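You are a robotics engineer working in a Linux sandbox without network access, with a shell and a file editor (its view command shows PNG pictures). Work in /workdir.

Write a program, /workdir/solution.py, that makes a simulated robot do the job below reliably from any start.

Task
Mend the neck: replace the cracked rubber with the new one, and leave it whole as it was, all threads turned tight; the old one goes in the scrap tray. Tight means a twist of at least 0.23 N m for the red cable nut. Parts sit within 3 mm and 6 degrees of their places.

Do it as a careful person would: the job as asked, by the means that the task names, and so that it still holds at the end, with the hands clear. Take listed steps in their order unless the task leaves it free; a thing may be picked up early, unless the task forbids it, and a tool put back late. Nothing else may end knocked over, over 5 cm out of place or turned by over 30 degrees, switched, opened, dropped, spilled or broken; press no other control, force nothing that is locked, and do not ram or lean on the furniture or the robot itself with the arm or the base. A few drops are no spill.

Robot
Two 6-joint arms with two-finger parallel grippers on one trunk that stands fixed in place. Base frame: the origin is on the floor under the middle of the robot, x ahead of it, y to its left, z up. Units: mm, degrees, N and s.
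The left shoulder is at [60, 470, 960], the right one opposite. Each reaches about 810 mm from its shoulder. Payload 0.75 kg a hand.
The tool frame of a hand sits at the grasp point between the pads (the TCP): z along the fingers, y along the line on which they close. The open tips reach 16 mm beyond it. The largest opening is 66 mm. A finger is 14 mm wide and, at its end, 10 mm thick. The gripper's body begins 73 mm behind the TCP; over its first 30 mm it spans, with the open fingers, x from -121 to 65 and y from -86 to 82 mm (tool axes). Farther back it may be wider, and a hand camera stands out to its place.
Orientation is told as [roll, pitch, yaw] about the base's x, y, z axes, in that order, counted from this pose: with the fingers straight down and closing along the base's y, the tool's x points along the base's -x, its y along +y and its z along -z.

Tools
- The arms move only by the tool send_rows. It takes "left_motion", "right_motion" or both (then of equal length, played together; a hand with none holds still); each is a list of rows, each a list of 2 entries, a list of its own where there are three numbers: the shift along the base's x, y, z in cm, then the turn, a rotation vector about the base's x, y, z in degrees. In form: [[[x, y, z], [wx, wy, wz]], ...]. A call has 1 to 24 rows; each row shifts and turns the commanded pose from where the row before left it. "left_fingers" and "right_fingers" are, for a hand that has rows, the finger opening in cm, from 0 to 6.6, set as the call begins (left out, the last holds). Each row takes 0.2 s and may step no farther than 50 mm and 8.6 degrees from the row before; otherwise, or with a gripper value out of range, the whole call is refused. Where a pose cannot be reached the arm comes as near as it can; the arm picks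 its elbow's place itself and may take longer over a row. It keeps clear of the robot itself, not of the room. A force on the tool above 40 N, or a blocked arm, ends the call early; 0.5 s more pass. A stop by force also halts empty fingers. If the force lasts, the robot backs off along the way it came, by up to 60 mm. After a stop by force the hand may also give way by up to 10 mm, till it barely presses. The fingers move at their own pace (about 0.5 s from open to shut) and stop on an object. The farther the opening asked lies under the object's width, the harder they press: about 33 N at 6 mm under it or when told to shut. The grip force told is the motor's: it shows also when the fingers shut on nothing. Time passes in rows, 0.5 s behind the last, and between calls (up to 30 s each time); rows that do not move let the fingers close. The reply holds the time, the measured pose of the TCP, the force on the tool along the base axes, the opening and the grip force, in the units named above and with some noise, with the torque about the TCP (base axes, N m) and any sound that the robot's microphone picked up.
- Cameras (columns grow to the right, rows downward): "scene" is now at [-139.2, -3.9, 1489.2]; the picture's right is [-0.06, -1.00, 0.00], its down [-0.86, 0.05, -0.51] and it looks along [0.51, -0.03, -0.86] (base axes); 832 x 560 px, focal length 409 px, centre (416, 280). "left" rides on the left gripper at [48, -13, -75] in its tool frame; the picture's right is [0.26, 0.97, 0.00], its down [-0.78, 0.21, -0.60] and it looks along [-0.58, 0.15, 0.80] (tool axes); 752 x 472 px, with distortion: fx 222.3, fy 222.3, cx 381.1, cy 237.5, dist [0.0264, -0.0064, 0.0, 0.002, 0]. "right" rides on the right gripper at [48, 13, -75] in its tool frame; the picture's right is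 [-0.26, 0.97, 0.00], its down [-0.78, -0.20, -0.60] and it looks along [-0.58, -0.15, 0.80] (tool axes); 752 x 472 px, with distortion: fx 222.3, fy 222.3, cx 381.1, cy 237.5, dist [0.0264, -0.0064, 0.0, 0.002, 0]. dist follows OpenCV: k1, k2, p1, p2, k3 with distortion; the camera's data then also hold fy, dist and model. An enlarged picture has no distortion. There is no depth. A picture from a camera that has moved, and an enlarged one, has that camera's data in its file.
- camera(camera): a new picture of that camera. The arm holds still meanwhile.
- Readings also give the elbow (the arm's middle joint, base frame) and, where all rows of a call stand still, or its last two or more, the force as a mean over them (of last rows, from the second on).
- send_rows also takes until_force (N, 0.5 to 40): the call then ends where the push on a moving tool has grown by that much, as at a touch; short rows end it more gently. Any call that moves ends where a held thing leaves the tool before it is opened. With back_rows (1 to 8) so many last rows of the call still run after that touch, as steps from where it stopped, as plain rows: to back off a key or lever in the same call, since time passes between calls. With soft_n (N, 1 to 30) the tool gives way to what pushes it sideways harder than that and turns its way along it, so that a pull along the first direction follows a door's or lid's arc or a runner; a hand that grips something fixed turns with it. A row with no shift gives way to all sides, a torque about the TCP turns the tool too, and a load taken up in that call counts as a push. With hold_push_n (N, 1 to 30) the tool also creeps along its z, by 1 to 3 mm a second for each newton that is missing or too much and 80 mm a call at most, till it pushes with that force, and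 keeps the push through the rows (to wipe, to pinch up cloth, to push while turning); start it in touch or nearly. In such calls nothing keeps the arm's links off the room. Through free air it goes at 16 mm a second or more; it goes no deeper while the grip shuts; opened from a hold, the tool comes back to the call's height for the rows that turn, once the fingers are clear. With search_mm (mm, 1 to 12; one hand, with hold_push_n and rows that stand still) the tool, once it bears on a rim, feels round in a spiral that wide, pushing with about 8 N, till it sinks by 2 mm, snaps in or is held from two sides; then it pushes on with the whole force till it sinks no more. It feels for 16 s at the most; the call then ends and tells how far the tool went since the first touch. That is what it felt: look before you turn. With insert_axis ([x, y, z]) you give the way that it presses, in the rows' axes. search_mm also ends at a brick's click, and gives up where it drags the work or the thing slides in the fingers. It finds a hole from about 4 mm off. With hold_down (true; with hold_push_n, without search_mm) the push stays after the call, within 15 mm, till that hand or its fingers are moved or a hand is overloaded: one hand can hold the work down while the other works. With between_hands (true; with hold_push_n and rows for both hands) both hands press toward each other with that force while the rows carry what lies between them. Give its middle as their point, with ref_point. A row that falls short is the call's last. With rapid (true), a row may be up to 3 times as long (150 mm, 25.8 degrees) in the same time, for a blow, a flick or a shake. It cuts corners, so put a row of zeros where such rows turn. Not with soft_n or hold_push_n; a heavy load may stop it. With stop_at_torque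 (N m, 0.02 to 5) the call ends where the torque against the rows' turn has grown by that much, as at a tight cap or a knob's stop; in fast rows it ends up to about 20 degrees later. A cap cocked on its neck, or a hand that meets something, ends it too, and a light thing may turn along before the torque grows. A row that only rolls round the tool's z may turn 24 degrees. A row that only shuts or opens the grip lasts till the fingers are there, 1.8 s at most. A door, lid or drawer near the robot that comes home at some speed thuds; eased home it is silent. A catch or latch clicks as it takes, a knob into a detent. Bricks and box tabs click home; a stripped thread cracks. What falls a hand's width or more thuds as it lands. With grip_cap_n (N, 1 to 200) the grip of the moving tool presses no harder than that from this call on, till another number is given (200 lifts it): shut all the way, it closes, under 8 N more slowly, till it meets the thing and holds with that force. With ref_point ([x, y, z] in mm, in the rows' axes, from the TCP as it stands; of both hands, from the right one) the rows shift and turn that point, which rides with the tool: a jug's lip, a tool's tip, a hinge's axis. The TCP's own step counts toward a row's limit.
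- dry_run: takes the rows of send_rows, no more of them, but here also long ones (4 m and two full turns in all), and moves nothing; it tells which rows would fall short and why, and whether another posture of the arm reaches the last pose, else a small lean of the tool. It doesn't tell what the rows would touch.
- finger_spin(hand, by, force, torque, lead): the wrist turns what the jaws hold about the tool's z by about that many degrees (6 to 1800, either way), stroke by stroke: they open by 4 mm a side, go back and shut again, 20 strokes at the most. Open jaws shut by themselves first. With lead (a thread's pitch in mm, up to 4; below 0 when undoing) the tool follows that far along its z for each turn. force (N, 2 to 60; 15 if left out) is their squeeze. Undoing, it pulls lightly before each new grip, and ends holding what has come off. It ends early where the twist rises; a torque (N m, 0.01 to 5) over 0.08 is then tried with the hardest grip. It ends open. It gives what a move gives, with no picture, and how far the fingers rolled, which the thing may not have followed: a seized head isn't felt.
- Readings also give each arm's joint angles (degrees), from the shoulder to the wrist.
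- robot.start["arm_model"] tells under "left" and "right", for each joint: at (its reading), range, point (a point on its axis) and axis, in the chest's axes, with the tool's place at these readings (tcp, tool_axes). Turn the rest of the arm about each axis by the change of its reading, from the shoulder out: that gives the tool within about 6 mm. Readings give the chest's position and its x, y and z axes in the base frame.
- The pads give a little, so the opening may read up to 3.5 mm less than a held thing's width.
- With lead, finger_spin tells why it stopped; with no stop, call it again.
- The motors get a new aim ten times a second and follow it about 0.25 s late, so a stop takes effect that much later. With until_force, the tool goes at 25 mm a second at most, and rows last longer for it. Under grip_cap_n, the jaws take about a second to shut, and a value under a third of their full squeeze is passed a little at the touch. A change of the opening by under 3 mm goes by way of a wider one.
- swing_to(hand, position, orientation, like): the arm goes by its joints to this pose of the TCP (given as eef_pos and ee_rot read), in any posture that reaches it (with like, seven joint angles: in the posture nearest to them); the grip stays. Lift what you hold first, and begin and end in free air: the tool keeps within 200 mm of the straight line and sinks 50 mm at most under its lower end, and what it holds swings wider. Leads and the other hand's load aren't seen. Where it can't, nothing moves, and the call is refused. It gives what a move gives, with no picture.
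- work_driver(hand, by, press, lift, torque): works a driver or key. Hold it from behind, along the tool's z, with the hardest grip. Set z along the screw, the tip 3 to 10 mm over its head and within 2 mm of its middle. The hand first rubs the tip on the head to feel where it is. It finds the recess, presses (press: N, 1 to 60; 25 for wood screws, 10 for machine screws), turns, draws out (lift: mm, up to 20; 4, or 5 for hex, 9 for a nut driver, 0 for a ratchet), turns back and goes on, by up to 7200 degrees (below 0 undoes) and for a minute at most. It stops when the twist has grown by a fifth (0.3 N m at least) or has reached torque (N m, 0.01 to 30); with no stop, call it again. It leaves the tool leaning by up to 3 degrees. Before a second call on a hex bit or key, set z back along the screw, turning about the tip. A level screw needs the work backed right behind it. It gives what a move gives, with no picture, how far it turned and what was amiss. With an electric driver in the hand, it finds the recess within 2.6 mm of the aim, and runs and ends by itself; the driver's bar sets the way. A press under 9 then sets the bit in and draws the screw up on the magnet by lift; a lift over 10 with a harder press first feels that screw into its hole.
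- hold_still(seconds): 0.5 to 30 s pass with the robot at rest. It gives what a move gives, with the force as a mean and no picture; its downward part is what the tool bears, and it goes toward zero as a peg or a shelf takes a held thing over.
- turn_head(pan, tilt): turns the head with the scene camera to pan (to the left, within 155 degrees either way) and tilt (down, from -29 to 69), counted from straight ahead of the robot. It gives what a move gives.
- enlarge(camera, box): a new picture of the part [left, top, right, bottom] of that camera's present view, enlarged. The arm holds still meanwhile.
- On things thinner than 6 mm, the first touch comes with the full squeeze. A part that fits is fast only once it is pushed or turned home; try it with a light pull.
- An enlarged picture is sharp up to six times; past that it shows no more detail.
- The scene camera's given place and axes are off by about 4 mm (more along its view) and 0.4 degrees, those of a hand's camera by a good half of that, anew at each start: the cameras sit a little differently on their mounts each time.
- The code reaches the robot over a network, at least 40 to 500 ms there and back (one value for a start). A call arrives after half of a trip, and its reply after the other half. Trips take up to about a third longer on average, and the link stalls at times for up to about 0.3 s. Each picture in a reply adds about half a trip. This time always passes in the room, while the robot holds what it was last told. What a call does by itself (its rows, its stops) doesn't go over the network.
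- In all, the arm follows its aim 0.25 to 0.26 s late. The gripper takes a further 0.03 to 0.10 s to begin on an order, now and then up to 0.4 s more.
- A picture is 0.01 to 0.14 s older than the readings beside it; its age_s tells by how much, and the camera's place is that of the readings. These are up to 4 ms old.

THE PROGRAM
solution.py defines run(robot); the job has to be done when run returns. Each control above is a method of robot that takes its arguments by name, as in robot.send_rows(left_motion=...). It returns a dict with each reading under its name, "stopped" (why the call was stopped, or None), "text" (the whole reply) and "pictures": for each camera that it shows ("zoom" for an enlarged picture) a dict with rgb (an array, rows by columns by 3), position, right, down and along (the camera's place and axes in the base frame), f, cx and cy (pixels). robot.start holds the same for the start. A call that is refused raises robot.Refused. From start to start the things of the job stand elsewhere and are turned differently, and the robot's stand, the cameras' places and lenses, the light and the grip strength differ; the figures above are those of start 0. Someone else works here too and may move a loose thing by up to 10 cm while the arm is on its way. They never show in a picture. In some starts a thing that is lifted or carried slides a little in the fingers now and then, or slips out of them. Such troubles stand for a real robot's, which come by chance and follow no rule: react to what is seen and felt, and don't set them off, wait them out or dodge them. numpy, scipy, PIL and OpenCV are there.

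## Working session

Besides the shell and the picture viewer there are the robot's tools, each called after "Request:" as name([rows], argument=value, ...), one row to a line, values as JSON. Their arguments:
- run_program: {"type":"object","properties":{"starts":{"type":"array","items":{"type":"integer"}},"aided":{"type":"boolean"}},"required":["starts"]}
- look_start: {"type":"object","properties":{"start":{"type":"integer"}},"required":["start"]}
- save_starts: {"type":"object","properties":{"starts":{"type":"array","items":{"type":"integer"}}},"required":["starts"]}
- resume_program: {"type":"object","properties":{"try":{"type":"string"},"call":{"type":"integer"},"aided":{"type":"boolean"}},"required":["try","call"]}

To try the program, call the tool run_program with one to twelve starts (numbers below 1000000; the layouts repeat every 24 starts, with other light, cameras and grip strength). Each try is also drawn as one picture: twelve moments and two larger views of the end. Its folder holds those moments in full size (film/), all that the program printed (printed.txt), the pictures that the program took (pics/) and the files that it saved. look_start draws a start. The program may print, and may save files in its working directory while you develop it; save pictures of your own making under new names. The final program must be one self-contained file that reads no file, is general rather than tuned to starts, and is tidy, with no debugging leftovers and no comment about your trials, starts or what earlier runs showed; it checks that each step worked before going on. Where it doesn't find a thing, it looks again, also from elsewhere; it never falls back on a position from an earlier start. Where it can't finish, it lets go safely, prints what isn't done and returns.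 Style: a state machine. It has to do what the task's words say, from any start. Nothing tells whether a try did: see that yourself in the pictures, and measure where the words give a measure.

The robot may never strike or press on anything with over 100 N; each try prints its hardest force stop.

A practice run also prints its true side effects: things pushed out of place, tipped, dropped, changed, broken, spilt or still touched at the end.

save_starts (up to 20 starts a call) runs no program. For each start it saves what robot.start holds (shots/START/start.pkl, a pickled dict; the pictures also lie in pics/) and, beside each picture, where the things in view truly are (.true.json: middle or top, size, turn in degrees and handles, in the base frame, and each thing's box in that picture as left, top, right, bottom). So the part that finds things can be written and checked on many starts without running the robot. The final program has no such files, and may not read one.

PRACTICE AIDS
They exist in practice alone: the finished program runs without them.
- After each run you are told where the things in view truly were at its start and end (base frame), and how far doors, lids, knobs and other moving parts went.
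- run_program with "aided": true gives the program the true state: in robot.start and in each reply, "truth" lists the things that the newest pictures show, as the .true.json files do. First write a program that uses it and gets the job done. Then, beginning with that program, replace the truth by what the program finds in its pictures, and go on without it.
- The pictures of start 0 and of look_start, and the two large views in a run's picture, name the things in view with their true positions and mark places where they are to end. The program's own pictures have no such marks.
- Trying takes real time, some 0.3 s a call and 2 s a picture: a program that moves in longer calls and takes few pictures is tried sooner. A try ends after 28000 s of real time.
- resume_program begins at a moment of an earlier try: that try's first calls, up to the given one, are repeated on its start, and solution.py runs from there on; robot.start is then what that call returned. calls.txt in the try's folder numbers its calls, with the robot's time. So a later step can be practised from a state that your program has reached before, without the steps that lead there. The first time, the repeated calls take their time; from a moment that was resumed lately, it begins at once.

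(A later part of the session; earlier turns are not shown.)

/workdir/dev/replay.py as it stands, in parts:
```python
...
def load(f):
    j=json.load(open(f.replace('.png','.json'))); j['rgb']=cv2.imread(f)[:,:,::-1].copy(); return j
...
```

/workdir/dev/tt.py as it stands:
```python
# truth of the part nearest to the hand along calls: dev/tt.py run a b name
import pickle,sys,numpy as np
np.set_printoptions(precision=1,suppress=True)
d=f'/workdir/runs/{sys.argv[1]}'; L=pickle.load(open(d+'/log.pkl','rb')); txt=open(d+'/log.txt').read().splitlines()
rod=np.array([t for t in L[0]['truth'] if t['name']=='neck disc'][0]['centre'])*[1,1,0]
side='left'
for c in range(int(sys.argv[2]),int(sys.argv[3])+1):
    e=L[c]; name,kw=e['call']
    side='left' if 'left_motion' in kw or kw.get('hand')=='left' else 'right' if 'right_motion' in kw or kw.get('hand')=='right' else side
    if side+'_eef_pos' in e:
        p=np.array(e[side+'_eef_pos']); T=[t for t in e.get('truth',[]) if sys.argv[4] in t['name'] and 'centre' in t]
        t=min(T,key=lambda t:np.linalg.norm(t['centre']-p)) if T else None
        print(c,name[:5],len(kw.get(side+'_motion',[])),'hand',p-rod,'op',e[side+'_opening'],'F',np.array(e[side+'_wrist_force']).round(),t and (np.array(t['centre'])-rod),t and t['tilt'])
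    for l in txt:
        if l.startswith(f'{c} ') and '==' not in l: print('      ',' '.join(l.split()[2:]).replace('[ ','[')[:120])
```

Request:
run_program(starts=[24,25,27,29,32,34,36,39,40,43,45,47], aided=true)

```text
start 24: the program ran to its end; ended at 823 s after 379 calls; force stops 0; side effects: none; picture: runs/022_start24/film.png
truly, at the start (base frame, mm): rubber middle [435.0, 123.0, 780.0], turned -90.0 degrees; neck disc middle [435.0, 123.0, 792.0], turned -90.0 degrees; rubber middle [435.0, 123.0, 805.0], turned -90.0 degrees; neck disc middle [435.0, 123.0, 817.0], turned -90.0 degrees; rubber middle [555.0, 186.0, 748.0], turned 151.0 degrees; neck disc middle [435.0, 123.0, 842.0], turned -90.0 degrees; rubber middle [435.0, 123.0, 855.0], turned -90.0 degrees; blue head plate middle [435.0, 123.0, 869.0], turned -90.0 degrees; cable bushing middle [435.0, 123.0, 882.0], turned -90.0 degrees; red cable nut middle [435.0, 123.0, 897.0], turned -90.0 degrees; cracked rubber middle [435.0, 123.0, 830.0], turned -90.0 degrees; neck scrap top [475.0, -22.0, 744.0], turned -90.0 degrees; load cell middle [469.0, 423.0, 758.0], turned -90.0 degrees; brown mailer right inner wall middle [329.0, 440.0, 741.0], turned to -0.0 degrees (shut 90.0, open 0.0); scrap tray middle [475.0, -22.0, 752.0], turned -90.0 degrees; brown mailer right wall top middle [329.0, 467.0, 741.0], turned to -0.0 degrees (shut 90.0, open 0.0)
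truly, at the end (base frame, mm): rubber middle [435.0, 123.0, 780.0], turned -90.0 degrees; neck disc middle [435.0, 123.0, 792.0], turned -90.0 degrees; rubber middle [435.0, 123.0, 805.0], turned -90.0 degrees; neck disc middle [435.0, 123.0, 817.0], turned -90.0 degrees; rubber middle [435.0, 123.0, 829.0], turned 123.0 degrees; neck disc middle [435.0, 122.0, 842.0], turned -93.0 degrees; rubber middle [435.0, 122.0, 854.0], turned -93.0 degrees; blue head plate middle [434.0, 123.0, 868.0], turned -138.0 degrees; cable bushing middle [435.0, 123.0, 881.0], turned -92.0 degrees; red cable nut middle [435.0, 123.0, 897.0], turned -112.0 degrees; cracked rubber middle [474.0, -24.0, 752.0], turned -97.0 degrees; neck scrap top [475.0, -22.0, 744.0], turned -90.0 degrees; brown mailer right inner wall middle [329.0, 440.0, 741.0], turned to -0.0 degrees (shut 90.0, open 0.0); brown mailer right front ear middle [262.0, 504.0, 741.0], turned to -0.0 degrees (shut 90.0, open 0.0); brown mailer right wall top middle [329.0, 467.0, 741.0], turned to -0.0 degrees (shut 90.0, open 0.0); brown mailer right outer wall middle [329.0, 495.0, 741.0], turned to -0.0 degrees (shut 90.0, open 0.0)
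truly, parts that move: brown mailer right inner wall turns from 90 (shut) to 0 (open) degrees: -0 at the start, -0 to -0 on the way, -0 at the end; brown mailer right wall top turns from 90 (shut) to 0 (open) degrees: -0 at the start, -0 to -0 on the way, -0 at the end; brown mailer right front ear turns from 90 (shut) to 0 (open) degrees: -0 at the start, -0 to -0 on the way, -0 at the end; brown mailer right outer wall turns from 90 (shut) to 0 (open) degrees: -0 at the start, -0 to -0 on the way, -0 at the end; brown mailer right lid wing turns from 90 (shut) to 0 (open) degrees: 0 at the start, 0 to 0 on the way, 0 at the end; brown mailer right back ear turns from 90 (shut) to 0 (open) degrees: 0 at the start, 0 to 0 on the way, 0 at the end
379 t822 scrap 1.0
379 t822 The neck is mended and the cracked rubber lies in the scrap tray.

start 25: the program ran to its end; ended at 751 s after 405 calls; force stops 0; side effects: none; picture: runs/022_start25/film.png
truly, at the start (base frame, mm): rubber middle [435.0, 73.0, 780.0], turned -90.0 degrees; neck disc middle [435.0, 73.0, 792.0], turned -90.0 degrees; rubber middle [435.0, 73.0, 805.0], turned -90.0 degrees; neck disc middle [435.0, 73.0, 817.0], turned -90.0 degrees; rubber middle [307.0, 40.0, 748.0], turned 131.0 degrees; neck disc middle [435.0, 73.0, 842.0], turned -90.0 degrees; rubber middle [435.0, 73.0, 855.0], turned -90.0 degrees; blue head plate middle [435.0, 73.0, 869.0], turned -90.0 degrees; cable bushing middle [435.0, 73.0, 882.0], turned -90.0 degrees; red cable nut middle [435.0, 73.0, 897.0], turned -90.0 degrees; cracked rubber middle [435.0, 73.0, 830.0], turned -90.0 degrees; neck scrap top [475.0, -72.0, 744.0], turned -90.0 degrees; scrap tray middle [475.0, -72.0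, 752.0], turned -90.0 degrees; brown mailer right inner wall middle [329.0, 390.0, 741.0], turned to -0.0 degrees (shut 90.0, open 0.0); load cell middle [469.0, 373.0, 758.0], turned -90.0 degrees; brown mailer right wall top middle [329.0, 417.0, 741.0], turned to -0.0 degrees (shut 90.0, open 0.0)
truly, at the end (base frame, mm): rubber middle [435.0, 73.0, 780.0], turned -90.0 degrees; neck disc middle [435.0, 73.0, 792.0], turned -90.0 degrees; rubber middle [435.0, 73.0, 805.0], turned -90.0 degrees; neck disc middle [435.0, 73.0, 817.0], turned -90.0 degrees; rubber middle [436.0, 73.0, 829.0], turned 174.0 degrees; neck disc middle [435.0, 73.0, 842.0], turned -90.0 degrees; rubber middle [435.0, 73.0, 854.0], turned -91.0 degrees; blue head plate middle [435.0, 73.0, 868.0], turned -89.0 degrees; cable bushing middle [435.0, 73.0, 881.0], turned -89.0 degrees; red cable nut middle [435.0, 73.0, 897.0], turned -161.0 degrees; cracked rubber middle [476.0, -70.0, 752.0], turned -118.0 degrees; neck scrap top [475.0, -72.0, 744.0], turned -90.0 degrees; brown mailer right front ear middle [262.0, 455.0, 741.0], turned to -0.0 degrees (shut 90.0, open 0.0); brown mailer right inner wall middle [329.0, 390.0, 741.0], turned to -0.0 degrees (shut 90.0, open 0.0); brown mailer right wall top middle [329.0, 417.0, 741.0], turned to -0.0 degrees (shut 90.0, open 0.0); brown mailer right outer wall middle [329.0, 445.0, 741.0], turned to -0.0 degrees (shut 90.0, open 0.0)
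truly, parts that move: brown mailer right inner wall turns from 90 (shut) to 0 (open) degrees: -0 at the start, -0 to -0 on the way, -0 at the end; brown mailer right wall top turns from 90 (shut) to 0 (open) degrees: -0 at the start, -0 to -0 on the way, -0 at the end; brown mailer right front ear turns from 90 (shut) to 0 (open) degrees: -0 at the start, -0 to -0 on the way, -0 at the end; brown mailer right outer wall turns from 90 (shut) to 0 (open) degrees: -0 at the start, -0 to -0 on the way, -0 at the end; brown mailer right lid wing turns from 90 (shut) to 0 (open) degrees: 0 at the start, 0 to 0 on the way, 0 at the end; brown mailer right back ear turns from 90 (shut) to 0 (open) degrees: 0 at the start, 0 to 0 on the way, 0 at the end
405 t751 scrap 1.0
405 t751 The neck is mended and the cracked rubber lies in the scrap tray.

start 27: the program ran to its end; ended at 808 s after 438 calls; force stops 0; side effects: none; picture: runs/022_start27/film.png
truly, at the start (base frame, mm): rubber middle [485.0, 73.0, 780.0], turned -90.0 degrees; neck disc middle [485.0, 73.0, 792.0], turned -90.0 degrees; rubber middle [485.0, 73.0, 805.0], turned -90.0 degrees; neck disc middle [485.0, 73.0, 817.0], turned -90.0 degrees; rubber middle [368.0, 256.0, 748.0], turned 126.0 degrees; neck disc middle [485.0, 73.0, 842.0], turned -90.0 degrees; rubber middle [485.0, 73.0, 855.0], turned -90.0 degrees; blue head plate middle [485.0, 73.0, 869.0], turned -90.0 degrees; cable bushing middle [485.0, 73.0, 882.0], turned -90.0 degrees; red cable nut middle [485.0, 73.0, 897.0], turned -90.0 degrees; cracked rubber middle [485.0, 73.0, 830.0], turned -90.0 degrees; neck scrap top [525.0, -72.0, 744.0], turned -90.0 degrees; brown mailer right inner wall middle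 [379.0, 390.0, 741.0], turned to -0.0 degrees (shut 90.0, open 0.0); load cell middle [519.0, 373.0, 758.0], turned -90.0 degrees; brown mailer right wall top middle [379.0, 417.0, 741.0], turned to -0.0 degrees (shut 90.0, open 0.0); brown mailer right outer wall middle [379.0, 445.0, 741.0], turned to -0.0 degrees (shut 90.0, open 0.0)
truly, at the end (base frame, mm): rubber middle [485.0, 73.0, 780.0], turned -90.0 degrees; neck disc middle [485.0, 73.0, 792.0], turned -90.0 degrees; rubber middle [485.0, 73.0, 804.0], turned -90.0 degrees; neck disc middle [485.0, 73.0, 817.0], turned -90.0 degrees; rubber middle [485.0, 73.0, 829.0], turned 117.0 degrees; neck disc middle [485.0, 73.0, 842.0], turned -93.0 degrees; rubber middle [485.0, 73.0, 854.0], turned -61.0 degrees; blue head plate middle [486.0, 73.0, 868.0], turned 168.0 degrees; cable bushing middle [486.0, 73.0, 881.0], turned -91.0 degrees; red cable nut middle [485.0, 73.0, 897.0], turned -135.0 degrees; cracked rubber middle [526.0, -71.0, 752.0], turned -120.0 degrees; neck scrap top [525.0, -72.0, 744.0], turned -90.0 degrees; brown mailer right front ear middle [312.0, 454.0, 741.0], turned to -0.0 degrees (shut 90.0, open 0.0); brown mailer right inner wall middle [379.0, 390.0, 741.0], turned to -0.0 degrees (shut 90.0, open 0.0); brown mailer right wall top middle [379.0, 417.0, 741.0], turned to -0.0 degrees (shut 90.0, open 0.0); brown mailer right outer wall middle [379.0, 445.0, 741.0], turned to -0.0 degrees (shut 90.0, open 0.0)
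truly, parts that move: brown mailer right inner wall turns from 90 (shut) to 0 (open) degrees: -0 at the start, -0 to -0 on the way, -0 at the end; brown mailer right wall top turns from 90 (shut) to 0 (open) degrees: -0 at the start, -0 to -0 on the way, -0 at the end; brown mailer right outer wall turns from 90 (shut) to 0 (open) degrees: -0 at the start, -0 to -0 on the way, -0 at the end; brown mailer right front ear turns from 90 (shut) to 0 (open) degrees: -0 at the start, -0 to -0 on the way, -0 at the end; brown mailer right back ear turns from 90 (shut) to 0 (open) degrees: 0 at the start, 0 to 0 on the way, 0 at the end
438 t808 scrap 1.0
438 t808 The neck is mended and the cracked rubber lies in the scrap tray.

start 29: the program ran to its end; ended at 756 s after 379 calls; force stops 0; side effects: none; picture: runs/022_start29/film.png
truly, at the start (base frame, mm): rubber middle [485.0, 123.0, 780.0], turned -90.0 degrees; neck disc middle [485.0, 123.0, 792.0], turned -90.0 degrees; rubber middle [485.0, 123.0, 805.0], turned -90.0 degrees; neck disc middle [485.0, 123.0, 817.0], turned -90.0 degrees; rubber middle [418.0, 250.0, 748.0], turned 162.0 degrees; neck disc middle [485.0, 123.0, 842.0], turned -90.0 degrees; rubber middle [485.0, 123.0, 855.0], turned -90.0 degrees; blue head plate middle [485.0, 123.0, 869.0], turned -90.0 degrees; cable bushing middle [485.0, 123.0, 882.0], turned -90.0 degrees; red cable nut middle [485.0, 123.0, 897.0], turned -90.0 degrees; cracked rubber middle [485.0, 123.0, 830.0], turned -90.0 degrees; neck scrap top [525.0, -22.0, 744.0], turned -90.0 degrees; load cell middle [519.0, 423.0, 758.0], turned -90.0 degrees; brown mailer right inner wall middle [379.0, 440.0, 741.0], turned to -0.0 degrees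 (shut 90.0, open 0.0); brown mailer right wall top middle [379.0, 467.0, 741.0], turned to -0.0 degrees (shut 90.0, open 0.0); brown mailer right outer wall middle [379.0, 495.0, 741.0], turned to -0.0 degrees (shut 90.0, open 0.0)
truly, at the end (base frame, mm): rubber middle [485.0, 123.0, 780.0], turned -90.0 degrees; neck disc middle [485.0, 123.0, 792.0], turned -90.0 degrees; rubber middle [485.0, 123.0, 805.0], turned -90.0 degrees; neck disc middle [485.0, 123.0, 817.0], turned -90.0 degrees; rubber middle [485.0, 123.0, 829.0], turned 154.0 degrees; neck disc middle [486.0, 123.0, 842.0], turned -91.0 degrees; rubber middle [485.0, 124.0, 854.0], turned 15.0 degrees; blue head plate middle [486.0, 123.0, 868.0], turned -91.0 degrees; cable bushing middle [486.0, 123.0, 881.0], turned -91.0 degrees; red cable nut middle [485.0, 123.0, 897.0], turned -78.0 degrees; cracked rubber middle [529.0, -22.0, 752.0], turned -97.0 degrees; neck scrap top [525.0, -22.0, 744.0], turned -90.0 degrees; brown mailer right front ear middle [312.0, 505.0, 741.0], turned to -0.0 degrees (shut 90.0, open 0.0); brown mailer right inner wall middle [379.0, 440.0, 741.0], turned to -0.0 degrees (shut 90.0, open 0.0); brown mailer right wall top middle [379.0, 467.0, 741.0], turned to -0.0 degrees (shut 90.0, open 0.0); brown mailer right outer wall middle [379.0, 495.0, 741.0], turned to -0.0 degrees (shut 90.0, open 0.0)
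truly, parts that move: brown mailer right inner wall turns from 90 (shut) to 0 (open) degrees: -0 at the start, -0 to -0 on the way, -0 at the end; brown mailer right wall top turns from 90 (shut) to 0 (open) degrees: -0 at the start, -0 to -0 on the way, -0 at the end; brown mailer right outer wall turns from 90 (shut) to 0 (open) degrees: -0 at the start, -0 to -0 on the way, -0 at the end; brown mailer right front ear turns from 90 (shut) to 0 (open) degrees: -0 at the start, -0 to -0 on the way, -0 at the end; brown mailer right back ear turns from 90 (shut) to 0 (open) degrees: 0 at the start, 0 to 0 on the way, 0 at the end; brown mailer right lid wing turns from 90 (shut) to 0 (open) degrees: 0 at the start, 0 to 0 on the way, 0 at the end
379 t756 scrap 1.0
379 t756 The neck is mended and the cracked rubber lies in the scrap tray.

start 32: the program ran to its end; ended at 642 s after 358 calls; force stops 0; side effects: none; picture: runs/022_start32/film.png
truly, at the start (base frame, mm): rubber middle [435.0, 123.0, 780.0], turned -90.0 degrees; neck disc middle [435.0, 123.0, 792.0], turned -90.0 degrees; rubber middle [435.0, 123.0, 805.0], turned -90.0 degrees; neck disc middle [435.0, 123.0, 817.0], turned -90.0 degrees; rubber middle [543.0, 210.0, 748.0], turned 89.0 degrees; neck disc middle [435.0, 123.0, 842.0], turned -90.0 degrees; rubber middle [435.0, 123.0, 855.0], turned -90.0 degrees; blue head plate middle [435.0, 123.0, 869.0], turned -90.0 degrees; cable bushing middle [435.0, 123.0, 882.0], turned -90.0 degrees; red cable nut middle [435.0, 123.0, 897.0], turned -90.0 degrees; cracked rubber middle [435.0, 123.0, 830.0], turned -90.0 degrees; neck scrap top [475.0, -22.0, 744.0], turned -90.0 degrees; load cell middle [469.0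, 423.0, 758.0], turned -90.0 degrees; scrap tray middle [475.0, -22.0, 752.0], turned -90.0 degrees; brown mailer right inner wall middle [329.0, 440.0, 741.0], turned to -0.0 degrees (shut 90.0, open 0.0); brown mailer right wall top middle [329.0, 467.0, 741.0], turned to -0.0 degrees (shut 90.0, open 0.0)
truly, at the end (base frame, mm): rubber middle [435.0, 123.0, 780.0], turned -90.0 degrees; neck disc middle [435.0, 123.0, 792.0], turned -90.0 degrees; rubber middle [435.0, 123.0, 805.0], turned -90.0 degrees; neck disc middle [435.0, 123.0, 817.0], turned -90.0 degrees; rubber middle [435.0, 123.0, 829.0], turned 90.0 degrees; neck disc middle [435.0, 123.0, 842.0], turned -91.0 degrees; rubber middle [435.0, 123.0, 854.0], turned -90.0 degrees; blue head plate middle [435.0, 123.0, 868.0], turned -90.0 degrees; cable bushing middle [434.0, 123.0, 881.0], turned -90.0 degrees; red cable nut middle [435.0, 123.0, 897.0], turned -117.0 degrees; cracked rubber middle [475.0, -22.0, 752.0], turned -97.0 degrees; neck scrap top [475.0, -23.0, 744.0], turned -90.0 degrees; brown mailer right inner wall middle [329.0, 440.0, 741.0], turned to -0.0 degrees (shut 90.0, open 0.0); brown mailer right front ear middle [262.0, 504.0, 741.0], turned to -0.0 degrees (shut 90.0, open 0.0); brown mailer right wall top middle [329.0, 467.0, 741.0], turned to -0.0 degrees (shut 90.0, open 0.0); brown mailer right outer wall middle [329.0, 495.0, 741.0], turned to -0.0 degrees (shut 90.0, open 0.0)
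truly, parts that move: brown mailer right inner wall turns from 90 (shut) to 0 (open) degrees: -0 at the start, -0 to -0 on the way, -0 at the end; brown mailer right wall top turns from 90 (shut) to 0 (open) degrees: -0 at the start, -0 to -0 on the way, -0 at the end; brown mailer right front ear turns from 90 (shut) to 0 (open) degrees: -0 at the start, -0 to -0 on the way, -0 at the end; brown mailer right outer wall turns from 90 (shut) to 0 (open) degrees: -0 at the start, -0 to -0 on the way, -0 at the end; brown mailer right lid wing turns from 90 (shut) to 0 (open) degrees: 0 at the start, 0 to 0 on the way, 0 at the end; brown mailer right back ear turns from 90 (shut) to 0 (open) degrees: 0 at the start, 0 to 0 on the way, 0 at the end
358 t642 scrap 1.0
358 t642 The neck is mended and the cracked rubber lies in the scrap tray.

start 34: the program ran to its end; ended at 750 s after 403 calls; force stops 0; side effects: none; picture: runs/022_start34/film.png
truly, at the start (base frame, mm): rubber middle [435.0, 123.0, 780.0], turned -90.0 degrees; neck disc middle [435.0, 123.0, 792.0], turned -90.0 degrees; rubber middle [435.0, 123.0, 805.0], turned -90.0 degrees; neck disc middle [435.0, 123.0, 817.0], turned -90.0 degrees; rubber middle [308.0, 92.0, 748.0], turned -55.0 degrees; neck disc middle [435.0, 123.0, 842.0], turned -90.0 degrees; rubber middle [435.0, 123.0, 855.0], turned -90.0 degrees; blue head plate middle [435.0, 123.0, 869.0], turned -90.0 degrees; cable bushing middle [435.0, 123.0, 882.0], turned -90.0 degrees; red cable nut middle [435.0, 123.0, 897.0], turned -90.0 degrees; cracked rubber middle [435.0, 123.0, 830.0], turned -90.0 degrees; neck scrap top [475.0, -22.0, 744.0], turned -90.0 degrees; load cell middle [469.0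, 423.0, 758.0], turned -90.0 degrees; brown mailer right inner wall middle [329.0, 440.0, 741.0], turned to -0.0 degrees (shut 90.0, open 0.0); brown mailer right wall top middle [329.0, 467.0, 741.0], turned to -0.0 degrees (shut 90.0, open 0.0); brown mailer right outer wall middle [329.0, 495.0, 741.0], turned to -0.0 degrees (shut 90.0, open 0.0)
truly, at the end (base frame, mm): rubber middle [435.0, 123.0, 780.0], turned -90.0 degrees; neck disc middle [435.0, 123.0, 792.0], turned -90.0 degrees; rubber middle [435.0, 123.0, 804.0], turned -90.0 degrees; neck disc middle [435.0, 123.0, 817.0], turned -90.0 degrees; rubber middle [435.0, 122.0, 829.0], turned -71.0 degrees; neck disc middle [436.0, 122.0, 842.0], turned 32.0 degrees; rubber middle [435.0, 122.0, 854.0], turned -89.0 degrees; blue head plate middle [435.0, 122.0, 868.0], turned -91.0 degrees; cable bushing middle [435.0, 123.0, 881.0], turned -77.0 degrees; red cable nut middle [435.0, 123.0, 897.0], turned 61.0 degrees; cracked rubber middle [472.0, -22.0, 752.0], turned -97.0 degrees; neck scrap top [475.0, -22.0, 744.0], turned -90.0 degrees; brown mailer right inner wall middle [329.0, 440.0, 741.0], turned to -0.0 degrees (shut 90.0, open 0.0); brown mailer right wall top middle [329.0, 467.0, 741.0], turned to -0.0 degrees (shut 90.0, open 0.0); brown mailer right front ear middle [262.0, 504.0, 741.0], turned to -0.0 degrees (shut 90.0, open 0.0); brown mailer right outer wall middle [329.0, 495.0, 741.0], turned to -0.0 degrees (shut 90.0, open 0.0)
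truly, parts that move: brown mailer right inner wall turns from 90 (shut) to 0 (open) degrees: -0 at the start, -0 to -0 on the way, -0 at the end; brown mailer right wall top turns from 90 (shut) to 0 (open) degrees: -0 at the start, -0 to -0 on the way, -0 at the end; brown mailer right outer wall turns from 90 (shut) to 0 (open) degrees: -0 at the start, -0 to -0 on the way, -0 at the end; brown mailer right front ear turns from 90 (shut) to 0 (open) degrees: -0 at the start, -0 to -0 on the way, -0 at the end; brown mailer right back ear turns from 90 (shut) to 0 (open) degrees: 0 at the start, 0 to 0 on the way, 0 at the end; brown mailer right lid wing turns from 90 (shut) to 0 (open) degrees: 0 at the start, 0 to 0 on the way, 0 at the end
403 t750 scrap 1.0
403 t750 The neck is mended and the cracked rubber lies in the scrap tray.

start 36: the program ran to its end; ended at 782 s after 438 calls; force stops 0; side effects: none; picture: runs/022_start36/film.png
truly, at the start (base frame, mm): rubber middle [435.0, 123.0, 780.0], turned -90.0 degrees; neck disc middle [435.0, 123.0, 792.0], turned -90.0 degrees; rubber middle [435.0, 123.0, 805.0], turned -90.0 degrees; neck disc middle [435.0, 123.0, 817.0], turned -90.0 degrees; rubber middle [305.0, 65.0, 748.0], turned 167.0 degrees; neck disc middle [435.0, 123.0, 842.0], turned -90.0 degrees; rubber middle [435.0, 123.0, 855.0], turned -90.0 degrees; blue head plate middle [435.0, 123.0, 869.0], turned -90.0 degrees; cable bushing middle [435.0, 123.0, 882.0], turned -90.0 degrees; red cable nut middle [435.0, 123.0, 897.0], turned -90.0 degrees; cracked rubber middle [435.0, 123.0, 830.0], turned -90.0 degrees; neck scrap top [475.0, -22.0, 744.0], turned -90.0 degrees; scrap tray middle [475.0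, -22.0, 752.0], turned -90.0 degrees; brown mailer right inner wall middle [329.0, 440.0, 741.0], turned to -0.0 degrees (shut 90.0, open 0.0); load cell middle [469.0, 423.0, 758.0], turned -90.0 degrees; brown mailer right wall top middle [329.0, 467.0, 741.0], turned to -0.0 degrees (shut 90.0, open 0.0)
truly, at the end (base frame, mm): rubber middle [435.0, 123.0, 780.0], turned -90.0 degrees; neck disc middle [435.0, 123.0, 792.0], turned -90.0 degrees; rubber middle [435.0, 123.0, 805.0], turned -90.0 degrees; neck disc middle [435.0, 123.0, 817.0], turned -90.0 degrees; rubber middle [435.0, 123.0, 829.0], turned -147.0 degrees; neck disc middle [436.0, 123.0, 842.0], turned -90.0 degrees; rubber middle [435.0, 123.0, 854.0], turned -90.0 degrees; blue head plate middle [435.0, 123.0, 868.0], turned -90.0 degrees; cable bushing middle [436.0, 123.0, 881.0], turned -76.0 degrees; red cable nut middle [435.0, 123.0, 897.0], turned -116.0 degrees; cracked rubber middle [475.0, -23.0, 752.0], turned -97.0 degrees; neck scrap top [475.0, -22.0, 744.0], turned -90.0 degrees; brown mailer right inner wall middle [329.0, 440.0, 741.0], turned to -0.0 degrees (shut 90.0, open 0.0); brown mailer right front ear middle [262.0, 505.0, 741.0], turned to -0.0 degrees (shut 90.0, open 0.0); brown mailer right wall top middle [329.0, 467.0, 741.0], turned to -0.0 degrees (shut 90.0, open 0.0); brown mailer right outer wall middle [329.0, 495.0, 741.0], turned to -0.0 degrees (shut 90.0, open 0.0)
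truly, parts that move: brown mailer right inner wall turns from 90 (shut) to 0 (open) degrees: -0 at the start, -0 to -0 on the way, -0 at the end; brown mailer right wall top turns from 90 (shut) to 0 (open) degrees: -0 at the start, -0 to -0 on the way, -0 at the end; brown mailer right front ear turns from 90 (shut) to 0 (open) degrees: -0 at the start, -0 to -0 on the way, -0 at the end; brown mailer right outer wall turns from 90 (shut) to 0 (open) degrees: -0 at the start, -0 to -0 on the way, -0 at the end; brown mailer right back ear turns from 90 (shut) to 0 (open) degrees: 0 at the start, 0 to 0 on the way, 0 at the end; brown mailer right lid wing turns from 90 (shut) to 0 (open) degrees: 0 at the start, 0 to 0 on the way, 0 at the end
438 t781 scrap 1.0
438 t781 The neck is mended and the cracked rubber lies in the scrap tray.

start 39: the program ran to its end; ended at 720 s after 376 calls; force stops 0; side effects: none; picture: runs/022_start39/film.png
truly, at the start (base frame, mm): rubber middle [435.0, 123.0, 780.0], turned -90.0 degrees; neck disc middle [435.0, 123.0, 792.0], turned -90.0 degrees; rubber middle [435.0, 123.0, 805.0], turned -90.0 degrees; neck disc middle [435.0, 123.0, 817.0], turned -90.0 degrees; rubber middle [481.0, 316.0, 748.0], turned 95.0 degrees; neck disc middle [435.0, 123.0, 842.0], turned -90.0 degrees; rubber middle [435.0, 123.0, 855.0], turned -90.0 degrees; blue head plate middle [435.0, 123.0, 869.0], turned -90.0 degrees; cable bushing middle [435.0, 123.0, 882.0], turned -90.0 degrees; red cable nut middle [435.0, 123.0, 897.0], turned -90.0 degrees; cracked rubber middle [435.0, 123.0, 830.0], turned -90.0 degrees; neck scrap top [475.0, -22.0, 744.0], turned -90.0 degrees; scrap tray middle [475.0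, -22.0, 752.0], turned -90.0 degrees
truly, at the end (base frame, mm): rubber middle [435.0, 123.0, 780.0], turned -90.0 degrees; neck disc middle [435.0, 123.0, 792.0], turned -90.0 degrees; rubber middle [435.0, 123.0, 804.0], turned -90.0 degrees; neck disc middle [435.0, 123.0, 817.0], turned -90.0 degrees; rubber middle [436.0, 123.0, 829.0], turned 71.0 degrees; neck disc middle [435.0, 122.0, 842.0], turned -75.0 degrees; rubber middle [436.0, 123.0, 854.0], turned -91.0 degrees; blue head plate middle [435.0, 122.0, 868.0], turned -90.0 degrees; cable bushing middle [436.0, 123.0, 881.0], turned -91.0 degrees; red cable nut middle [435.0, 123.0, 897.0], turned -120.0 degrees; cracked rubber middle [472.0, -23.0, 752.0], turned -98.0 degrees; neck scrap top [477.0, -25.0, 744.0], turned -90.0 degrees; brown mailer right inner wall middle [329.0, 440.0, 741.0], turned to -0.0 degrees (shut 90.0, open 0.0); brown mailer right wall top middle [329.0, 467.0, 741.0], turned to -0.0 degrees (shut 90.0, open 0.0); brown mailer right front ear middle [262.0, 504.0, 741.0], turned to -0.0 degrees (shut 90.0, open 0.0); brown mailer right outer wall middle [329.0, 495.0, 741.0], turned to -0.0 degrees (shut 90.0, open 0.0)
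truly, parts that move: brown mailer right inner wall turns from 90 (shut) to 0 (open) degrees: -0 at the start, -0 to -0 on the way, -0 at the end; brown mailer right wall top turns from 90 (shut) to 0 (open) degrees: -0 at the start, -0 to -0 on the way, -0 at the end; brown mailer right front ear turns from 90 (shut) to 0 (open) degrees: -0 at the start, -0 to -0 on the way, -0 at the end; brown mailer right outer wall turns from 90 (shut) to 0 (open) degrees: -0 at the start, -0 to -0 on the way, -0 at the end; brown mailer right back ear turns from 90 (shut) to 0 (open) degrees: 0 at the start, 0 to 0 on the way, 0 at the end; brown mailer right lid wing turns from 90 (shut) to 0 (open) degrees: 0 at the start, 0 to 0 on the way, 0 at the end
376 t720 scrap 1.0
376 t720 The neck is mended and the cracked rubber lies in the scrap tray.

start 40: the program ran to its end; ended at 719 s after 364 calls; force stops 0; side effects: none; picture: runs/022_start40/film.png
truly, at the start (base frame, mm): rubber middle [385.0, -27.0, 780.0], turned -90.0 degrees; neck disc middle [385.0, -27.0, 792.0], turned -90.0 degrees; rubber middle [385.0, -27.0, 805.0], turned -90.0 degrees; neck disc middle [385.0, -27.0, 817.0], turned -90.0 degrees; rubber middle [372.0, 121.0, 748.0], turned 137.0 degrees; neck disc middle [385.0, -27.0, 842.0], turned -90.0 degrees; rubber middle [385.0, -27.0, 855.0], turned -90.0 degrees; blue head plate middle [385.0, -27.0, 869.0], turned -90.0 degrees; cable bushing middle [385.0, -27.0, 882.0], turned -90.0 degrees; red cable nut middle [385.0, -27.0, 897.0], turned -90.0 degrees; cracked rubber middle [385.0, -27.0, 830.0], turned -90.0 degrees; neck scrap top [425.0, -172.0, 744.0], turned -90.0 degrees; scrap tray middle [425.0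, -172.0, 752.0], turned -90.0 degrees; load cell middle [419.0, 273.0, 758.0], turned -90.0 degrees; brown mailer right inner wall middle [279.0, 290.0, 741.0], turned to -0.0 degrees (shut 90.0, open 0.0); brown mailer right wall top middle [279.0, 317.0, 741.0], turned to -0.0 degrees (shut 90.0, open 0.0)
truly, at the end (base frame, mm): rubber middle [385.0, -27.0, 780.0], turned -90.0 degrees; neck disc middle [385.0, -27.0, 792.0], turned -90.0 degrees; rubber middle [385.0, -27.0, 805.0], turned -90.0 degrees; neck disc middle [385.0, -27.0, 817.0], turned -90.0 degrees; rubber middle [385.0, -27.0, 829.0], turned 99.0 degrees; neck disc middle [385.0, -27.0, 842.0], turned -90.0 degrees; rubber middle [385.0, -27.0, 854.0], turned -105.0 degrees; blue head plate middle [385.0, -27.0, 868.0], turned -90.0 degrees; cable bushing middle [386.0, -27.0, 881.0], turned -90.0 degrees; red cable nut middle [385.0, -27.0, 897.0], turned 67.0 degrees; cracked rubber middle [424.0, -172.0, 752.0], turned -105.0 degrees; neck scrap top [425.0, -172.0, 744.0], turned -90.0 degrees; brown mailer middle [279.0, 443.0, 741.0], turned -90.0 degrees; brown mailer front wall middle [211.0, 443.0, 741.0], turned to 0.0 degrees (shut 90.0, open 0.0); brown mailer right front ear middle [212.0, 354.0, 741.0], turned to -0.0 degrees (shut 90.0, open 0.0); brown mailer right outer wall middle [279.0, 345.0, 741.0], turned to -0.0 degrees (shut 90.0, open 0.0)
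truly, parts that move: brown mailer right inner wall turns from 90 (shut) to 0 (open) degrees: -0 at the start, -0 to -0 on the way, -0 at the end; brown mailer right wall top turns from 90 (shut) to 0 (open) degrees: -0 at the start, -0 to -0 on the way, -0 at the end; brown mailer right front ear turns from 90 (shut) to 0 (open) degrees: -0 at the start, -0 to -0 on the way, -0 at the end; brown mailer front wall turns from 90 (shut) to 0 (open) degrees: 0 at the start, 0 to 0 on the way, 0 at the end; brown mailer right outer wall turns from 90 (shut) to 0 (open) degrees: -0 at the start, -0 to -0 on the way, -0 at the end; brown mailer right back ear turns from 90 (shut) to 0 (open) degrees: 0 at the start, 0 to 0 on the way, 0 at the end
364 t718 scrap 1.0
364 t718 The neck is mended and the cracked rubber lies in the scrap tray.

start 43: the program ran to its end; ended at 786 s after 379 calls; force stops 0; side effects: none; picture: runs/022_start43/film.png
truly, at the start (base frame, mm): rubber middle [435.0, 123.0, 780.0], turned -90.0 degrees; neck disc middle [435.0, 123.0, 792.0], turned -90.0 degrees; rubber middle [435.0, 123.0, 805.0], turned -90.0 degrees; neck disc middle [435.0, 123.0, 817.0], turned -90.0 degrees; rubber middle [302.0, 132.0, 748.0], turned 128.0 degrees; neck disc middle [435.0, 123.0, 842.0], turned -90.0 degrees; rubber middle [435.0, 123.0, 855.0], turned -90.0 degrees; blue head plate middle [435.0, 123.0, 869.0], turned -90.0 degrees; cable bushing middle [435.0, 123.0, 882.0], turned -90.0 degrees; red cable nut middle [435.0, 123.0, 897.0], turned -90.0 degrees; cracked rubber middle [435.0, 123.0, 830.0], turned -90.0 degrees; neck scrap top [475.0, -22.0, 744.0], turned -90.0 degrees; scrap tray middle [475.0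, -22.0, 752.0], turned -90.0 degrees; brown mailer right inner wall middle [329.0, 440.0, 741.0], turned to -0.0 degrees (shut 90.0, open 0.0)
truly, at the end (base frame, mm): rubber middle [435.0, 123.0, 780.0], turned -90.0 degrees; neck disc middle [435.0, 123.0, 792.0], turned -90.0 degrees; rubber middle [435.0, 123.0, 805.0], turned -90.0 degrees; neck disc middle [435.0, 123.0, 817.0], turned -90.0 degrees; rubber middle [435.0, 123.0, 829.0], turned 94.0 degrees; neck disc middle [435.0, 123.0, 842.0], turned -90.0 degrees; rubber middle [436.0, 123.0, 854.0], turned -90.0 degrees; blue head plate middle [436.0, 123.0, 868.0], turned -90.0 degrees; cable bushing middle [436.0, 123.0, 881.0], turned -91.0 degrees; red cable nut middle [435.0, 123.0, 897.0], turned -86.0 degrees; cracked rubber middle [474.0, -22.0, 752.0], turned -97.0 degrees; neck scrap top [475.0, -22.0, 744.0], turned -90.0 degrees; brown mailer right inner wall middle [329.0, 440.0, 741.0], turned to -0.0 degrees (shut 90.0, open 0.0); brown mailer right wall top middle [329.0, 467.0, 741.0], turned to -0.0 degrees (shut 90.0, open 0.0); brown mailer right front ear middle [262.0, 505.0, 741.0], turned to -0.0 degrees (shut 90.0, open 0.0); brown mailer right outer wall middle [329.0, 495.0, 741.0], turned to -0.0 degrees (shut 90.0, open 0.0)
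truly, parts that move: brown mailer right inner wall turns from 90 (shut) to 0 (open) degrees: -0 at the start, -0 to -0 on the way, -0 at the end; brown mailer right wall top turns from 90 (shut) to 0 (open) degrees: -0 at the start, -0 to -0 on the way, -0 at the end; brown mailer right front ear turns from 90 (shut) to 0 (open) degrees: -0 at the start, -0 to -0 on the way, -0 at the end; brown mailer right outer wall turns from 90 (shut) to 0 (open) degrees: -0 at the start, -0 to -0 on the way, -0 at the end; brown mailer right back ear turns from 90 (shut) to 0 (open) degrees: 0 at the start, 0 to 0 on the way, 0 at the end; brown mailer right lid wing turns from 90 (shut) to 0 (open) degrees: 0 at the start, 0 to 0 on the way, 0 at the end
379 t785 scrap 1.0
379 t785 The neck is mended and the cracked rubber lies in the scrap tray.

start 45: the program ran to its end; ended at 655 s after 364 calls; force stops 0; side effects: none; picture: runs/022_start45/film.png
truly, at the start (base frame, mm): rubber middle [435.0, 123.0, 780.0], turned -90.0 degrees; neck disc middle [435.0, 123.0, 792.0], turned -90.0 degrees; rubber middle [435.0, 123.0, 805.0], turned -90.0 degrees; neck disc middle [435.0, 123.0, 817.0], turned -90.0 degrees; rubber middle [449.0, 251.0, 748.0], turned 51.0 degrees; neck disc middle [435.0, 123.0, 842.0], turned -90.0 degrees; rubber middle [435.0, 123.0, 855.0], turned -90.0 degrees; blue head plate middle [435.0, 123.0, 869.0], turned -90.0 degrees; cable bushing middle [435.0, 123.0, 882.0], turned -90.0 degrees; red cable nut middle [435.0, 123.0, 897.0], turned -90.0 degrees; cracked rubber middle [435.0, 123.0, 830.0], turned -90.0 degrees; neck scrap top [475.0, -22.0, 744.0], turned -90.0 degrees; scrap tray middle [475.0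, -22.0, 752.0], turned -90.0 degrees; brown mailer right inner wall middle [329.0, 440.0, 741.0], turned to -0.0 degrees (shut 90.0, open 0.0)
truly, at the end (base frame, mm): rubber middle [435.0, 123.0, 780.0], turned -90.0 degrees; neck disc middle [435.0, 123.0, 792.0], turned -90.0 degrees; rubber middle [435.0, 123.0, 804.0], turned -90.0 degrees; neck disc middle [435.0, 123.0, 817.0], turned -90.0 degrees; rubber middle [435.0, 123.0, 829.0], turned 38.0 degrees; neck disc middle [435.0, 123.0, 842.0], turned -93.0 degrees; rubber middle [435.0, 123.0, 854.0], turned -90.0 degrees; blue head plate middle [435.0, 122.0, 868.0], turned -90.0 degrees; cable bushing middle [435.0, 122.0, 881.0], turned -91.0 degrees; red cable nut middle [435.0, 123.0, 897.0], turned 51.0 degrees; cracked rubber middle [475.0, -22.0, 752.0], turned -97.0 degrees; neck scrap top [475.0, -22.0, 744.0], turned -90.0 degrees; brown mailer right inner wall middle [329.0, 440.0, 741.0], turned to -0.0 degrees (shut 90.0, open 0.0); brown mailer right front ear middle [262.0, 504.0, 741.0], turned to -0.0 degrees (shut 90.0, open 0.0); brown mailer right wall top middle [329.0, 467.0, 741.0], turned to -0.0 degrees (shut 90.0, open 0.0); brown mailer right outer wall middle [329.0, 495.0, 741.0], turned to -0.0 degrees (shut 90.0, open 0.0)
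truly, parts that move: brown mailer right inner wall turns from 90 (shut) to 0 (open) degrees: -0 at the start, -0 to -0 on the way, -0 at the end; brown mailer right wall top turns from 90 (shut) to 0 (open) degrees: -0 at the start, -0 to -0 on the way, -0 at the end; brown mailer right front ear turns from 90 (shut) to 0 (open) degrees: -0 at the start, -0 to -0 on the way, -0 at the end; brown mailer right outer wall turns from 90 (shut) to 0 (open) degrees: -0 at the start, -0 to -0 on the way, -0 at the end; brown mailer right lid wing turns from 90 (shut) to 0 (open) degrees: 0 at the start, 0 to 0 on the way, 0 at the end; brown mailer right back ear turns from 90 (shut) to 0 (open) degrees: 0 at the start, 0 to 0 on the way, 0 at the end
364 t654 scrap 1.0
364 t654 The neck is mended and the cracked rubber lies in the scrap tray.

start 47: the program ran to its end; ended at 742 s after 384 calls; force stops 0; side effects: none; picture: runs/022_start47/film.png
truly, at the start (base frame, mm): rubber middle [435.0, 123.0, 780.0], turned -90.0 degrees; neck disc middle [435.0, 123.0, 792.0], turned -90.0 degrees; rubber middle [435.0, 123.0, 805.0], turned -90.0 degrees; neck disc middle [435.0, 123.0, 817.0], turned -90.0 degrees; rubber middle [485.0, 317.0, 748.0], turned 137.0 degrees; neck disc middle [435.0, 123.0, 842.0], turned -90.0 degrees; rubber middle [435.0, 123.0, 855.0], turned -90.0 degrees; blue head plate middle [435.0, 123.0, 869.0], turned -90.0 degrees; cable bushing middle [435.0, 123.0, 882.0], turned -90.0 degrees; red cable nut middle [435.0, 123.0, 897.0], turned -90.0 degrees; cracked rubber middle [435.0, 123.0, 830.0], turned -90.0 degrees; neck scrap top [475.0, -22.0, 744.0], turned -90.0 degrees; load cell middle [469.0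, 423.0, 758.0], turned -90.0 degrees; brown mailer right inner wall middle [329.0, 440.0, 741.0], turned to -0.0 degrees (shut 90.0, open 0.0); scrap tray middle [475.0, -22.0, 752.0], turned -90.0 degrees; brown mailer right wall top middle [329.0, 467.0, 741.0], turned to -0.0 degrees (shut 90.0, open 0.0)
truly, at the end (base frame, mm): rubber middle [435.0, 123.0, 780.0], turned -90.0 degrees; neck disc middle [435.0, 123.0, 792.0], turned -90.0 degrees; rubber middle [435.0, 123.0, 805.0], turned -90.0 degrees; neck disc middle [435.0, 123.0, 817.0], turned -90.0 degrees; rubber middle [436.0, 123.0, 829.0], turned 99.0 degrees; neck disc middle [436.0, 123.0, 842.0], turned -105.0 degrees; rubber middle [435.0, 123.0, 854.0], turned -90.0 degrees; blue head plate middle [436.0, 123.0, 868.0], turned -90.0 degrees; cable bushing middle [436.0, 123.0, 881.0], turned -106.0 degrees; red cable nut middle [435.0, 123.0, 897.0], turned -98.0 degrees; cracked rubber middle [474.0, -22.0, 752.0], turned -98.0 degrees; neck scrap top [476.0, -24.0, 744.0], turned -90.0 degrees; brown mailer right inner wall middle [329.0, 440.0, 741.0], turned to -0.0 degrees (shut 90.0, open 0.0); brown mailer right front ear middle [262.0, 504.0, 741.0], turned to -0.0 degrees (shut 90.0, open 0.0); brown mailer right wall top middle [329.0, 467.0, 741.0], turned to -0.0 degrees (shut 90.0, open 0.0); brown mailer right outer wall middle [329.0, 495.0, 741.0], turned to -0.0 degrees (shut 90.0, open 0.0)
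truly, parts that move: brown mailer right inner wall turns from 90 (shut) to 0 (open) degrees: -0 at the start, -0 to -0 on the way, -0 at the end; brown mailer right wall top turns from 90 (shut) to 0 (open) degrees: -0 at the start, -0 to -0 on the way, -0 at the end; brown mailer right front ear turns from 90 (shut) to 0 (open) degrees: -0 at the start, -0 to -0 on the way, -0 at the end; brown mailer right outer wall turns from 90 (shut) to 0 (open) degrees: -0 at the start, -0 to -0 on the way, -0 at the end; brown mailer right back ear turns from 90 (shut) to 0 (open) degrees: 0 at the start, 0 to 0 on the way, 0 at the end; brown mailer right lid wing turns from 90 (shut) to 0 (open) degrees: 0 at the start, 0 to 0 on the way, 0 at the end
384 t742 scrap 1.0
384 t742 The neck is mended and the cracked rubber lies in the scrap tray.
```

```bash
cd /workdir && python3 dev/summ.py 022; python3 - <<'E'
import json,glob
f=glob.glob('/workdir/shots/0/pics/*scene*.true.json')[0]
j=json.load(open(f))
for t in (j if isinstance(j,list) else j.get('things',j)):
    if any(k in t['name'] for k in ('head','nut','cracked','scrap')): print(t)
E
cp -r src dev/src_022
```

```text
022_start24 -114.42 -0.19 True | -18.31 -0.12 True
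     231 t505 Setback in fetch: the fingers did not get the head plate 
022_start25 -156.4 -0.22 True | -17.08 -0.07 True
     269 t508 Setback in put_on: the head plate missed the rod 
     275 t525 Setback in put_on: the head plate missed the rod 
022_start27 -131.47 -0.22 True | -12.9 -0.05 True
     127 t220 Setback in lay_down: stopped in row 9 (left hand): the held thing left the tool [-103.   87.  950.]  head plate 
     329 t618 Setback in put_on: the cable nut missed the rod 
     335 t634 Setback in put_on: the cable nut missed the rod 
022_start29 -82.05 -0.14 True | -6.56 -0.05 True
     209 t413 Setback in fetch: the rubber is out of reach 
022_start32 -117.9 -0.2 True | -23.17 -0.16 True
022_start34 -119.84 -0.21 True | -6.17 -0.15 True
     174 t324 Setback in put_on: the rubber missed the rod 
     308 t584 Setback in put_on: the cable nut missed the rod 
     315 t602 Setback in put_on: the cable nut missed the rod 
022_start36 -111.99 -0.17 True | -20.57 -0.06 True
     132 t220 Setback in undo_nut: the nut does not come off 
022_start39 -116.57 -0.2 True | -6.37 -0.13 True
     264 t514 Setback in put_on: the bushing missed the rod 
     tray moved at 163 [ 2. -3.  0.]
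022_start40 -134.36 -0.18 True | -5.97 -0.22 True
022_start43 -109.21 -0.21 True | -10.31 -0.11 True
     286 t610 Setback in put_on: the cable nut missed the rod 
022_start45 -129.46 -0.25 True | -12.33 -0.11 True
     132 t238 Setback in take_off: stopped in row 12 (left hand): the held thing left the tool [  3.   2. 941.]  neck disc 
022_start47 -96.94 -0.2 True | -5.31 -0.08 True
     257 t501 Setback in fetch: the fingers did not get the bushing 
     tray moved at 158 [ 1. -2.  0.]
{'name': 'blue head plate', 'centre': [435.0, 123.0, 869.0], 'size': [57.0, 57.0, 12.0], 'yaw': -90.0, 'tilt': 0, 'foot_top_z': [863.0, 875.0], 'box': [321, 180, 350, 205]}
{'name': 'red cable nut', 'centre': [435.0, 123.0, 897.0], 'size': [30.0, 30.0, 17.0], 'yaw': -90.0, 'tilt': 0, 'foot_top_z': [888.0, 905.0], 'box': [325, 173, 341, 188]}
{'name': 'cracked rubber', 'centre': [435.0, 123.0, 830.0], 'size': [48.0, 48.0, 16.0], 'yaw': -90.0, 'tilt': 0, 'foot_top_z': [822.0, 838.0], 'box': [329, 206, 351, 216]}
{'name': 'neck scrap', 'top': [475.0, -22.0, 744.0], 'size': [94.0, 114.0], 'yaw': -90.0}
{'name': 'scrap tray', 'centre': [475.0, -22.0, 752.0], 'size': [100.0, 120.0, 25.0], 'yaw': -90.0, 'tilt': 0, 'foot_top_z': [740.0, 765.0], 'box': [386, 187, 432, 235]}
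```

```bash
cd /workdir && python3 dev/tt.py 022_start25 263 283 head; echo; python3 dev/tt.py 022_start27 323 343 nut
```

```text
263 send_ 9 hand [  2.1   2.7 937.5] op 55.6 F [-1.  1. -2.] [ -2.   2. 927.] 0
       neck 0.95
       shift [-3.5 9.2 1.1] change [-0.4 0.3 -0.1] offsets [-0.9 -0.1 -0. 3.9 -2.3 -0.5]
       held head plate [-0.4 0. 0.7] [-0.7 0.5 57. ] 2.19
265 send_ 5 hand [  6.3  -0.7 920. ] op 55.6 F [ 3. -3. -0.] [  3.  -1. 909.] 1
266 send_ 4 hand [  4.   -0.1 918.4] op 55.6 F [ 0. -1. -1.] [  1.   0. 908.] 1
267 send_ 4 hand [  4.8   0.5 922.8] op 55.6 F [-0.  2. -1.] [  1.   1. 912.] 1
268 send_ 23 hand [  9.5  -3.  919.3] op 55.6 F [ 2. -1.  9.] [  6.  -3. 909.] 3
       wriggle head plate -1.31 [4.8 -2.4 14.4]
269 send_ 23 hand [  8.2  -3.8 918.9] op 55.6 F [ 1. -2.  8.] [  5.  -4. 909.] 5
       wriggle head plate -0.88 [3.6 -3.2 13.9]
       Setback in put_on: the head plate missed the rod
270 send_ 6 hand [  8.8  -4.  940.8] op 55.6 F [-2.  2. -3.] [  5.  -4. 930.] 5
271 send_ 4 hand [  4.3   1.6 941.9] op 55.8 F [ 1. -1. -1.] [  1.   1. 931.] 6
       neck 0.95
       shift [-3.6 9.2 1. ] change [0. 0.1 -0. ] offsets [-0.9 -0.1 -0. 3.9 -2.3 -0.5]
       held head plate [0. -0.1 0.2] [5.6 -0.2 56.7] 2.24
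273 send_ 6 hand [  4.7   0.  921.1] op 55.8 F [ 3. -3. -0.] [  2.   0. 911.] 1
274 send_ 23 hand [  7.7  -4.2 918.5] op 55.8 F [ 2. -2.  8.] [  6.  -4. 909.] 4
       wriggle head plate -1.35 [4.5 -3.7 14.4]
275 send_ 23 hand [  7.4  -2.9 918.1] op 55.8 F [ 2. -2.  6.] [  6.  -3. 908.] 5
       wriggle head plate -0.99 [4.2 -2.4 14. ]
       Setback in put_on: the head plate missed the rod
276 send_ 6 hand [  7.9  -3.1 940.7] op 55.8 F [ 1. -0. -2.] [  6.  -4. 931.] 6
277 send_ 4 hand [  3.4   1.1 940.1] op 55.8 F [ 4. -4.  1.] [  1.   0. 930.] 7
       neck 0.93
       shift [-3.4 9.5 1. ] change [-0. -0.1 -0.1] offsets [-0.9 -0.1 -0. 3.9 -2.4 -0.5]
       held head plate [0.1 0. 0.2] [6.7 -0.6 56.6] 2.27
279 send_ 6 hand [  2.   -0.2 919.5] op 55.8 F [ 3. -3. -1.] [  2.  -1. 911.] 1
280 send_ 23 hand [  0.2  -0.6 903.3] op 55.8 F [ 2. -2. -1.] [  0.  -1. 894.] 1
       wriggle head plate 12.69 [-1. -0.4 0.3]
281 send_ 7 hand [  0.1  -0.5 877.9] op 55.8 F [-2.  1. -1.] [  0.  -1. 869.] 1
282 send_ 1 hand [  0.2  -0.4 878. ] op 66.1 F [-1.  2.  0.] [  0.  -1. 869.] 0
283 send_ 8 hand [  0.9   1.5 941.6] op 66.1 F [ 0.  0. -0.] [  0.  -1. 869.] 0

323 send_ 1 hand [-55.4 141.4 759.2] op 28.4 F [ 0. -0.  1.] [-59. 142. 749.] 0
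       pick cable nut [5. 0. 7.5] 12.08 28.4
324 send_ 21 hand [-57.  140.7 945.2] op 28.4 F [-2.  2. -1.] [-60. 141. 934.] 0
325 send_ 10 hand [  2.8   4.  940.5] op 28.4 F [ 2. -1. -0.] [  0.   4. 929.] 0
       neck 0.84
       shift [-12.9 2.8 -0.9] change [-0. 0.1 0. ] offsets [0.9 -0. 0. -1.4 -1. 1.8]
       held cable nut [-0.3 0.1 1.1] [0.9 0.9 57. ] 2.53
327 send_ 5 hand [  5.3   1.4 925.2] op 28.4 F [ 4. -3.  2.] [  2.   1. 914.] 1
328 send_ 23 hand [  6.6  -1.1 922.6] op 28.4 F [ 2. -3.  6.] [  4.  -1. 911.] 1
       wriggle cable nut -1.66 [2. -2.3 11.7]
329 send_ 23 hand [  7.8   0.5 922.5] op 28.4 F [ 6. -5.  9.] [  5.   0. 911.] 1
       wriggle cable nut -1.53 [3.2 -0.7 11.6]
       Setback in put_on: the cable nut missed the rod
330 send_ 6 hand [  7.4   1.8 941.6] op 28.4 F [ 2. -2.  0.] [  4.   1. 930.] 1
331 send_ 4 hand [  1.7   4.6 944.7] op 28.4 F [-0.  1. -0.] [ -1.   4. 934.] 1
       neck 0.83
       shift [-13. 2.9 -1. ] change [0.1 0.1 -0.1] offsets [0.8 -0. 0. -1.4 -1.1 1.8]
       held cable nut [-0. 0. 0.1] [1.7 0.1 57. ] 2.49
333 send_ 6 hand [  4.8   1.3 923.5] op 28.4 F [-0.  2. -1.] [  2.   1. 913.] 1
334 send_ 23 hand [  6.8  -1.7 922.7] op 28.4 F [ 1. -2.  7.] [  4.  -2. 912.] 2
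       wriggle cable nut -1.92 [2.3 -2.9 12. ]
335 send_ 23 hand [  7.5   0.4 922.5] op 28.4 F [ 1. -0.  6.] [  5.   0. 912.] 2
       wriggle cable nut -1.68 [3.1 -0.8 11.8]
       Setback in put_on: the cable nut missed the rod
336 send_ 6 hand [  7.3   1.2 942.8] op 28.4 F [ 0. -0. -0.] [  5.   1. 932.] 2
337 send_ 4 hand [  1.3   2.9 942.9] op 28.4 F [ 4. -4.  1.] [ -2.   3. 932.] 0
       neck 0.91
       shift [-13.4 3.2 -1. ] change [-0.1 0.3 -0.1] offsets [0.8 -0. 0. -1.3 -1.1 1.7]
       held cable nut [0.1 0. -0.1] [0.2 0.1 57. ] 2.48
339 send_ 6 hand [  3.3   3.1 924.4] op 28.4 F [-2.  2. -2.] [  1.   3. 913.] 1
340 send_ 4 hand [  4.3   1.2 926. ] op 28.4 F [-2.  4. -2.] [  2.   1. 915.] 1
341 send_ 23 hand [  2.9  -0.4 915.4] op 28.4 F [-1.  1.  6.] [  0.   0. 904.] 0
       wriggle cable nut 5.51 [-1.4 -1.3 4.5]
342 send_ 1 hand [  2.8  -0.3 915.5] op 43.1 F [-0.  1. -1.] [  0.   0. 904.] 0
343 send_ 6 hand [  3.3  -0.1 946.1] op 43.1 F [ 1. -0.  0.] [  0.   0. 904.] 0
```

```bash
cd /workdir && python3 dev/replay.py '022_start2*' 2>&1 | tail -12; python3 dev/replay.py '022_start34' 2>&1 | tail;  python3 dev/replay.py '022_start43' 2>&1 | tail -4; python3 dev/replay.py '022_start39' 2>&1 | tail -4
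```

```text
28 mean [-0.24 -0.14  0.04] sd [0.57 0.66 0.35]
start34 311 left cable nut 9 [-1.1  1.2  0.4]
9 mean [-0.66  0.36  0.1 ] sd [0.55 0.55 0.35]
7 mean [-0.35 -0.21 -0.43] sd [0.55 0.58 0.39]
start39 267 left bushing 8 [-1.7 -0.1  0.1]
7 mean [-0.75 -0.08 -0.12] sd [0.71 0.38 0.35]
```

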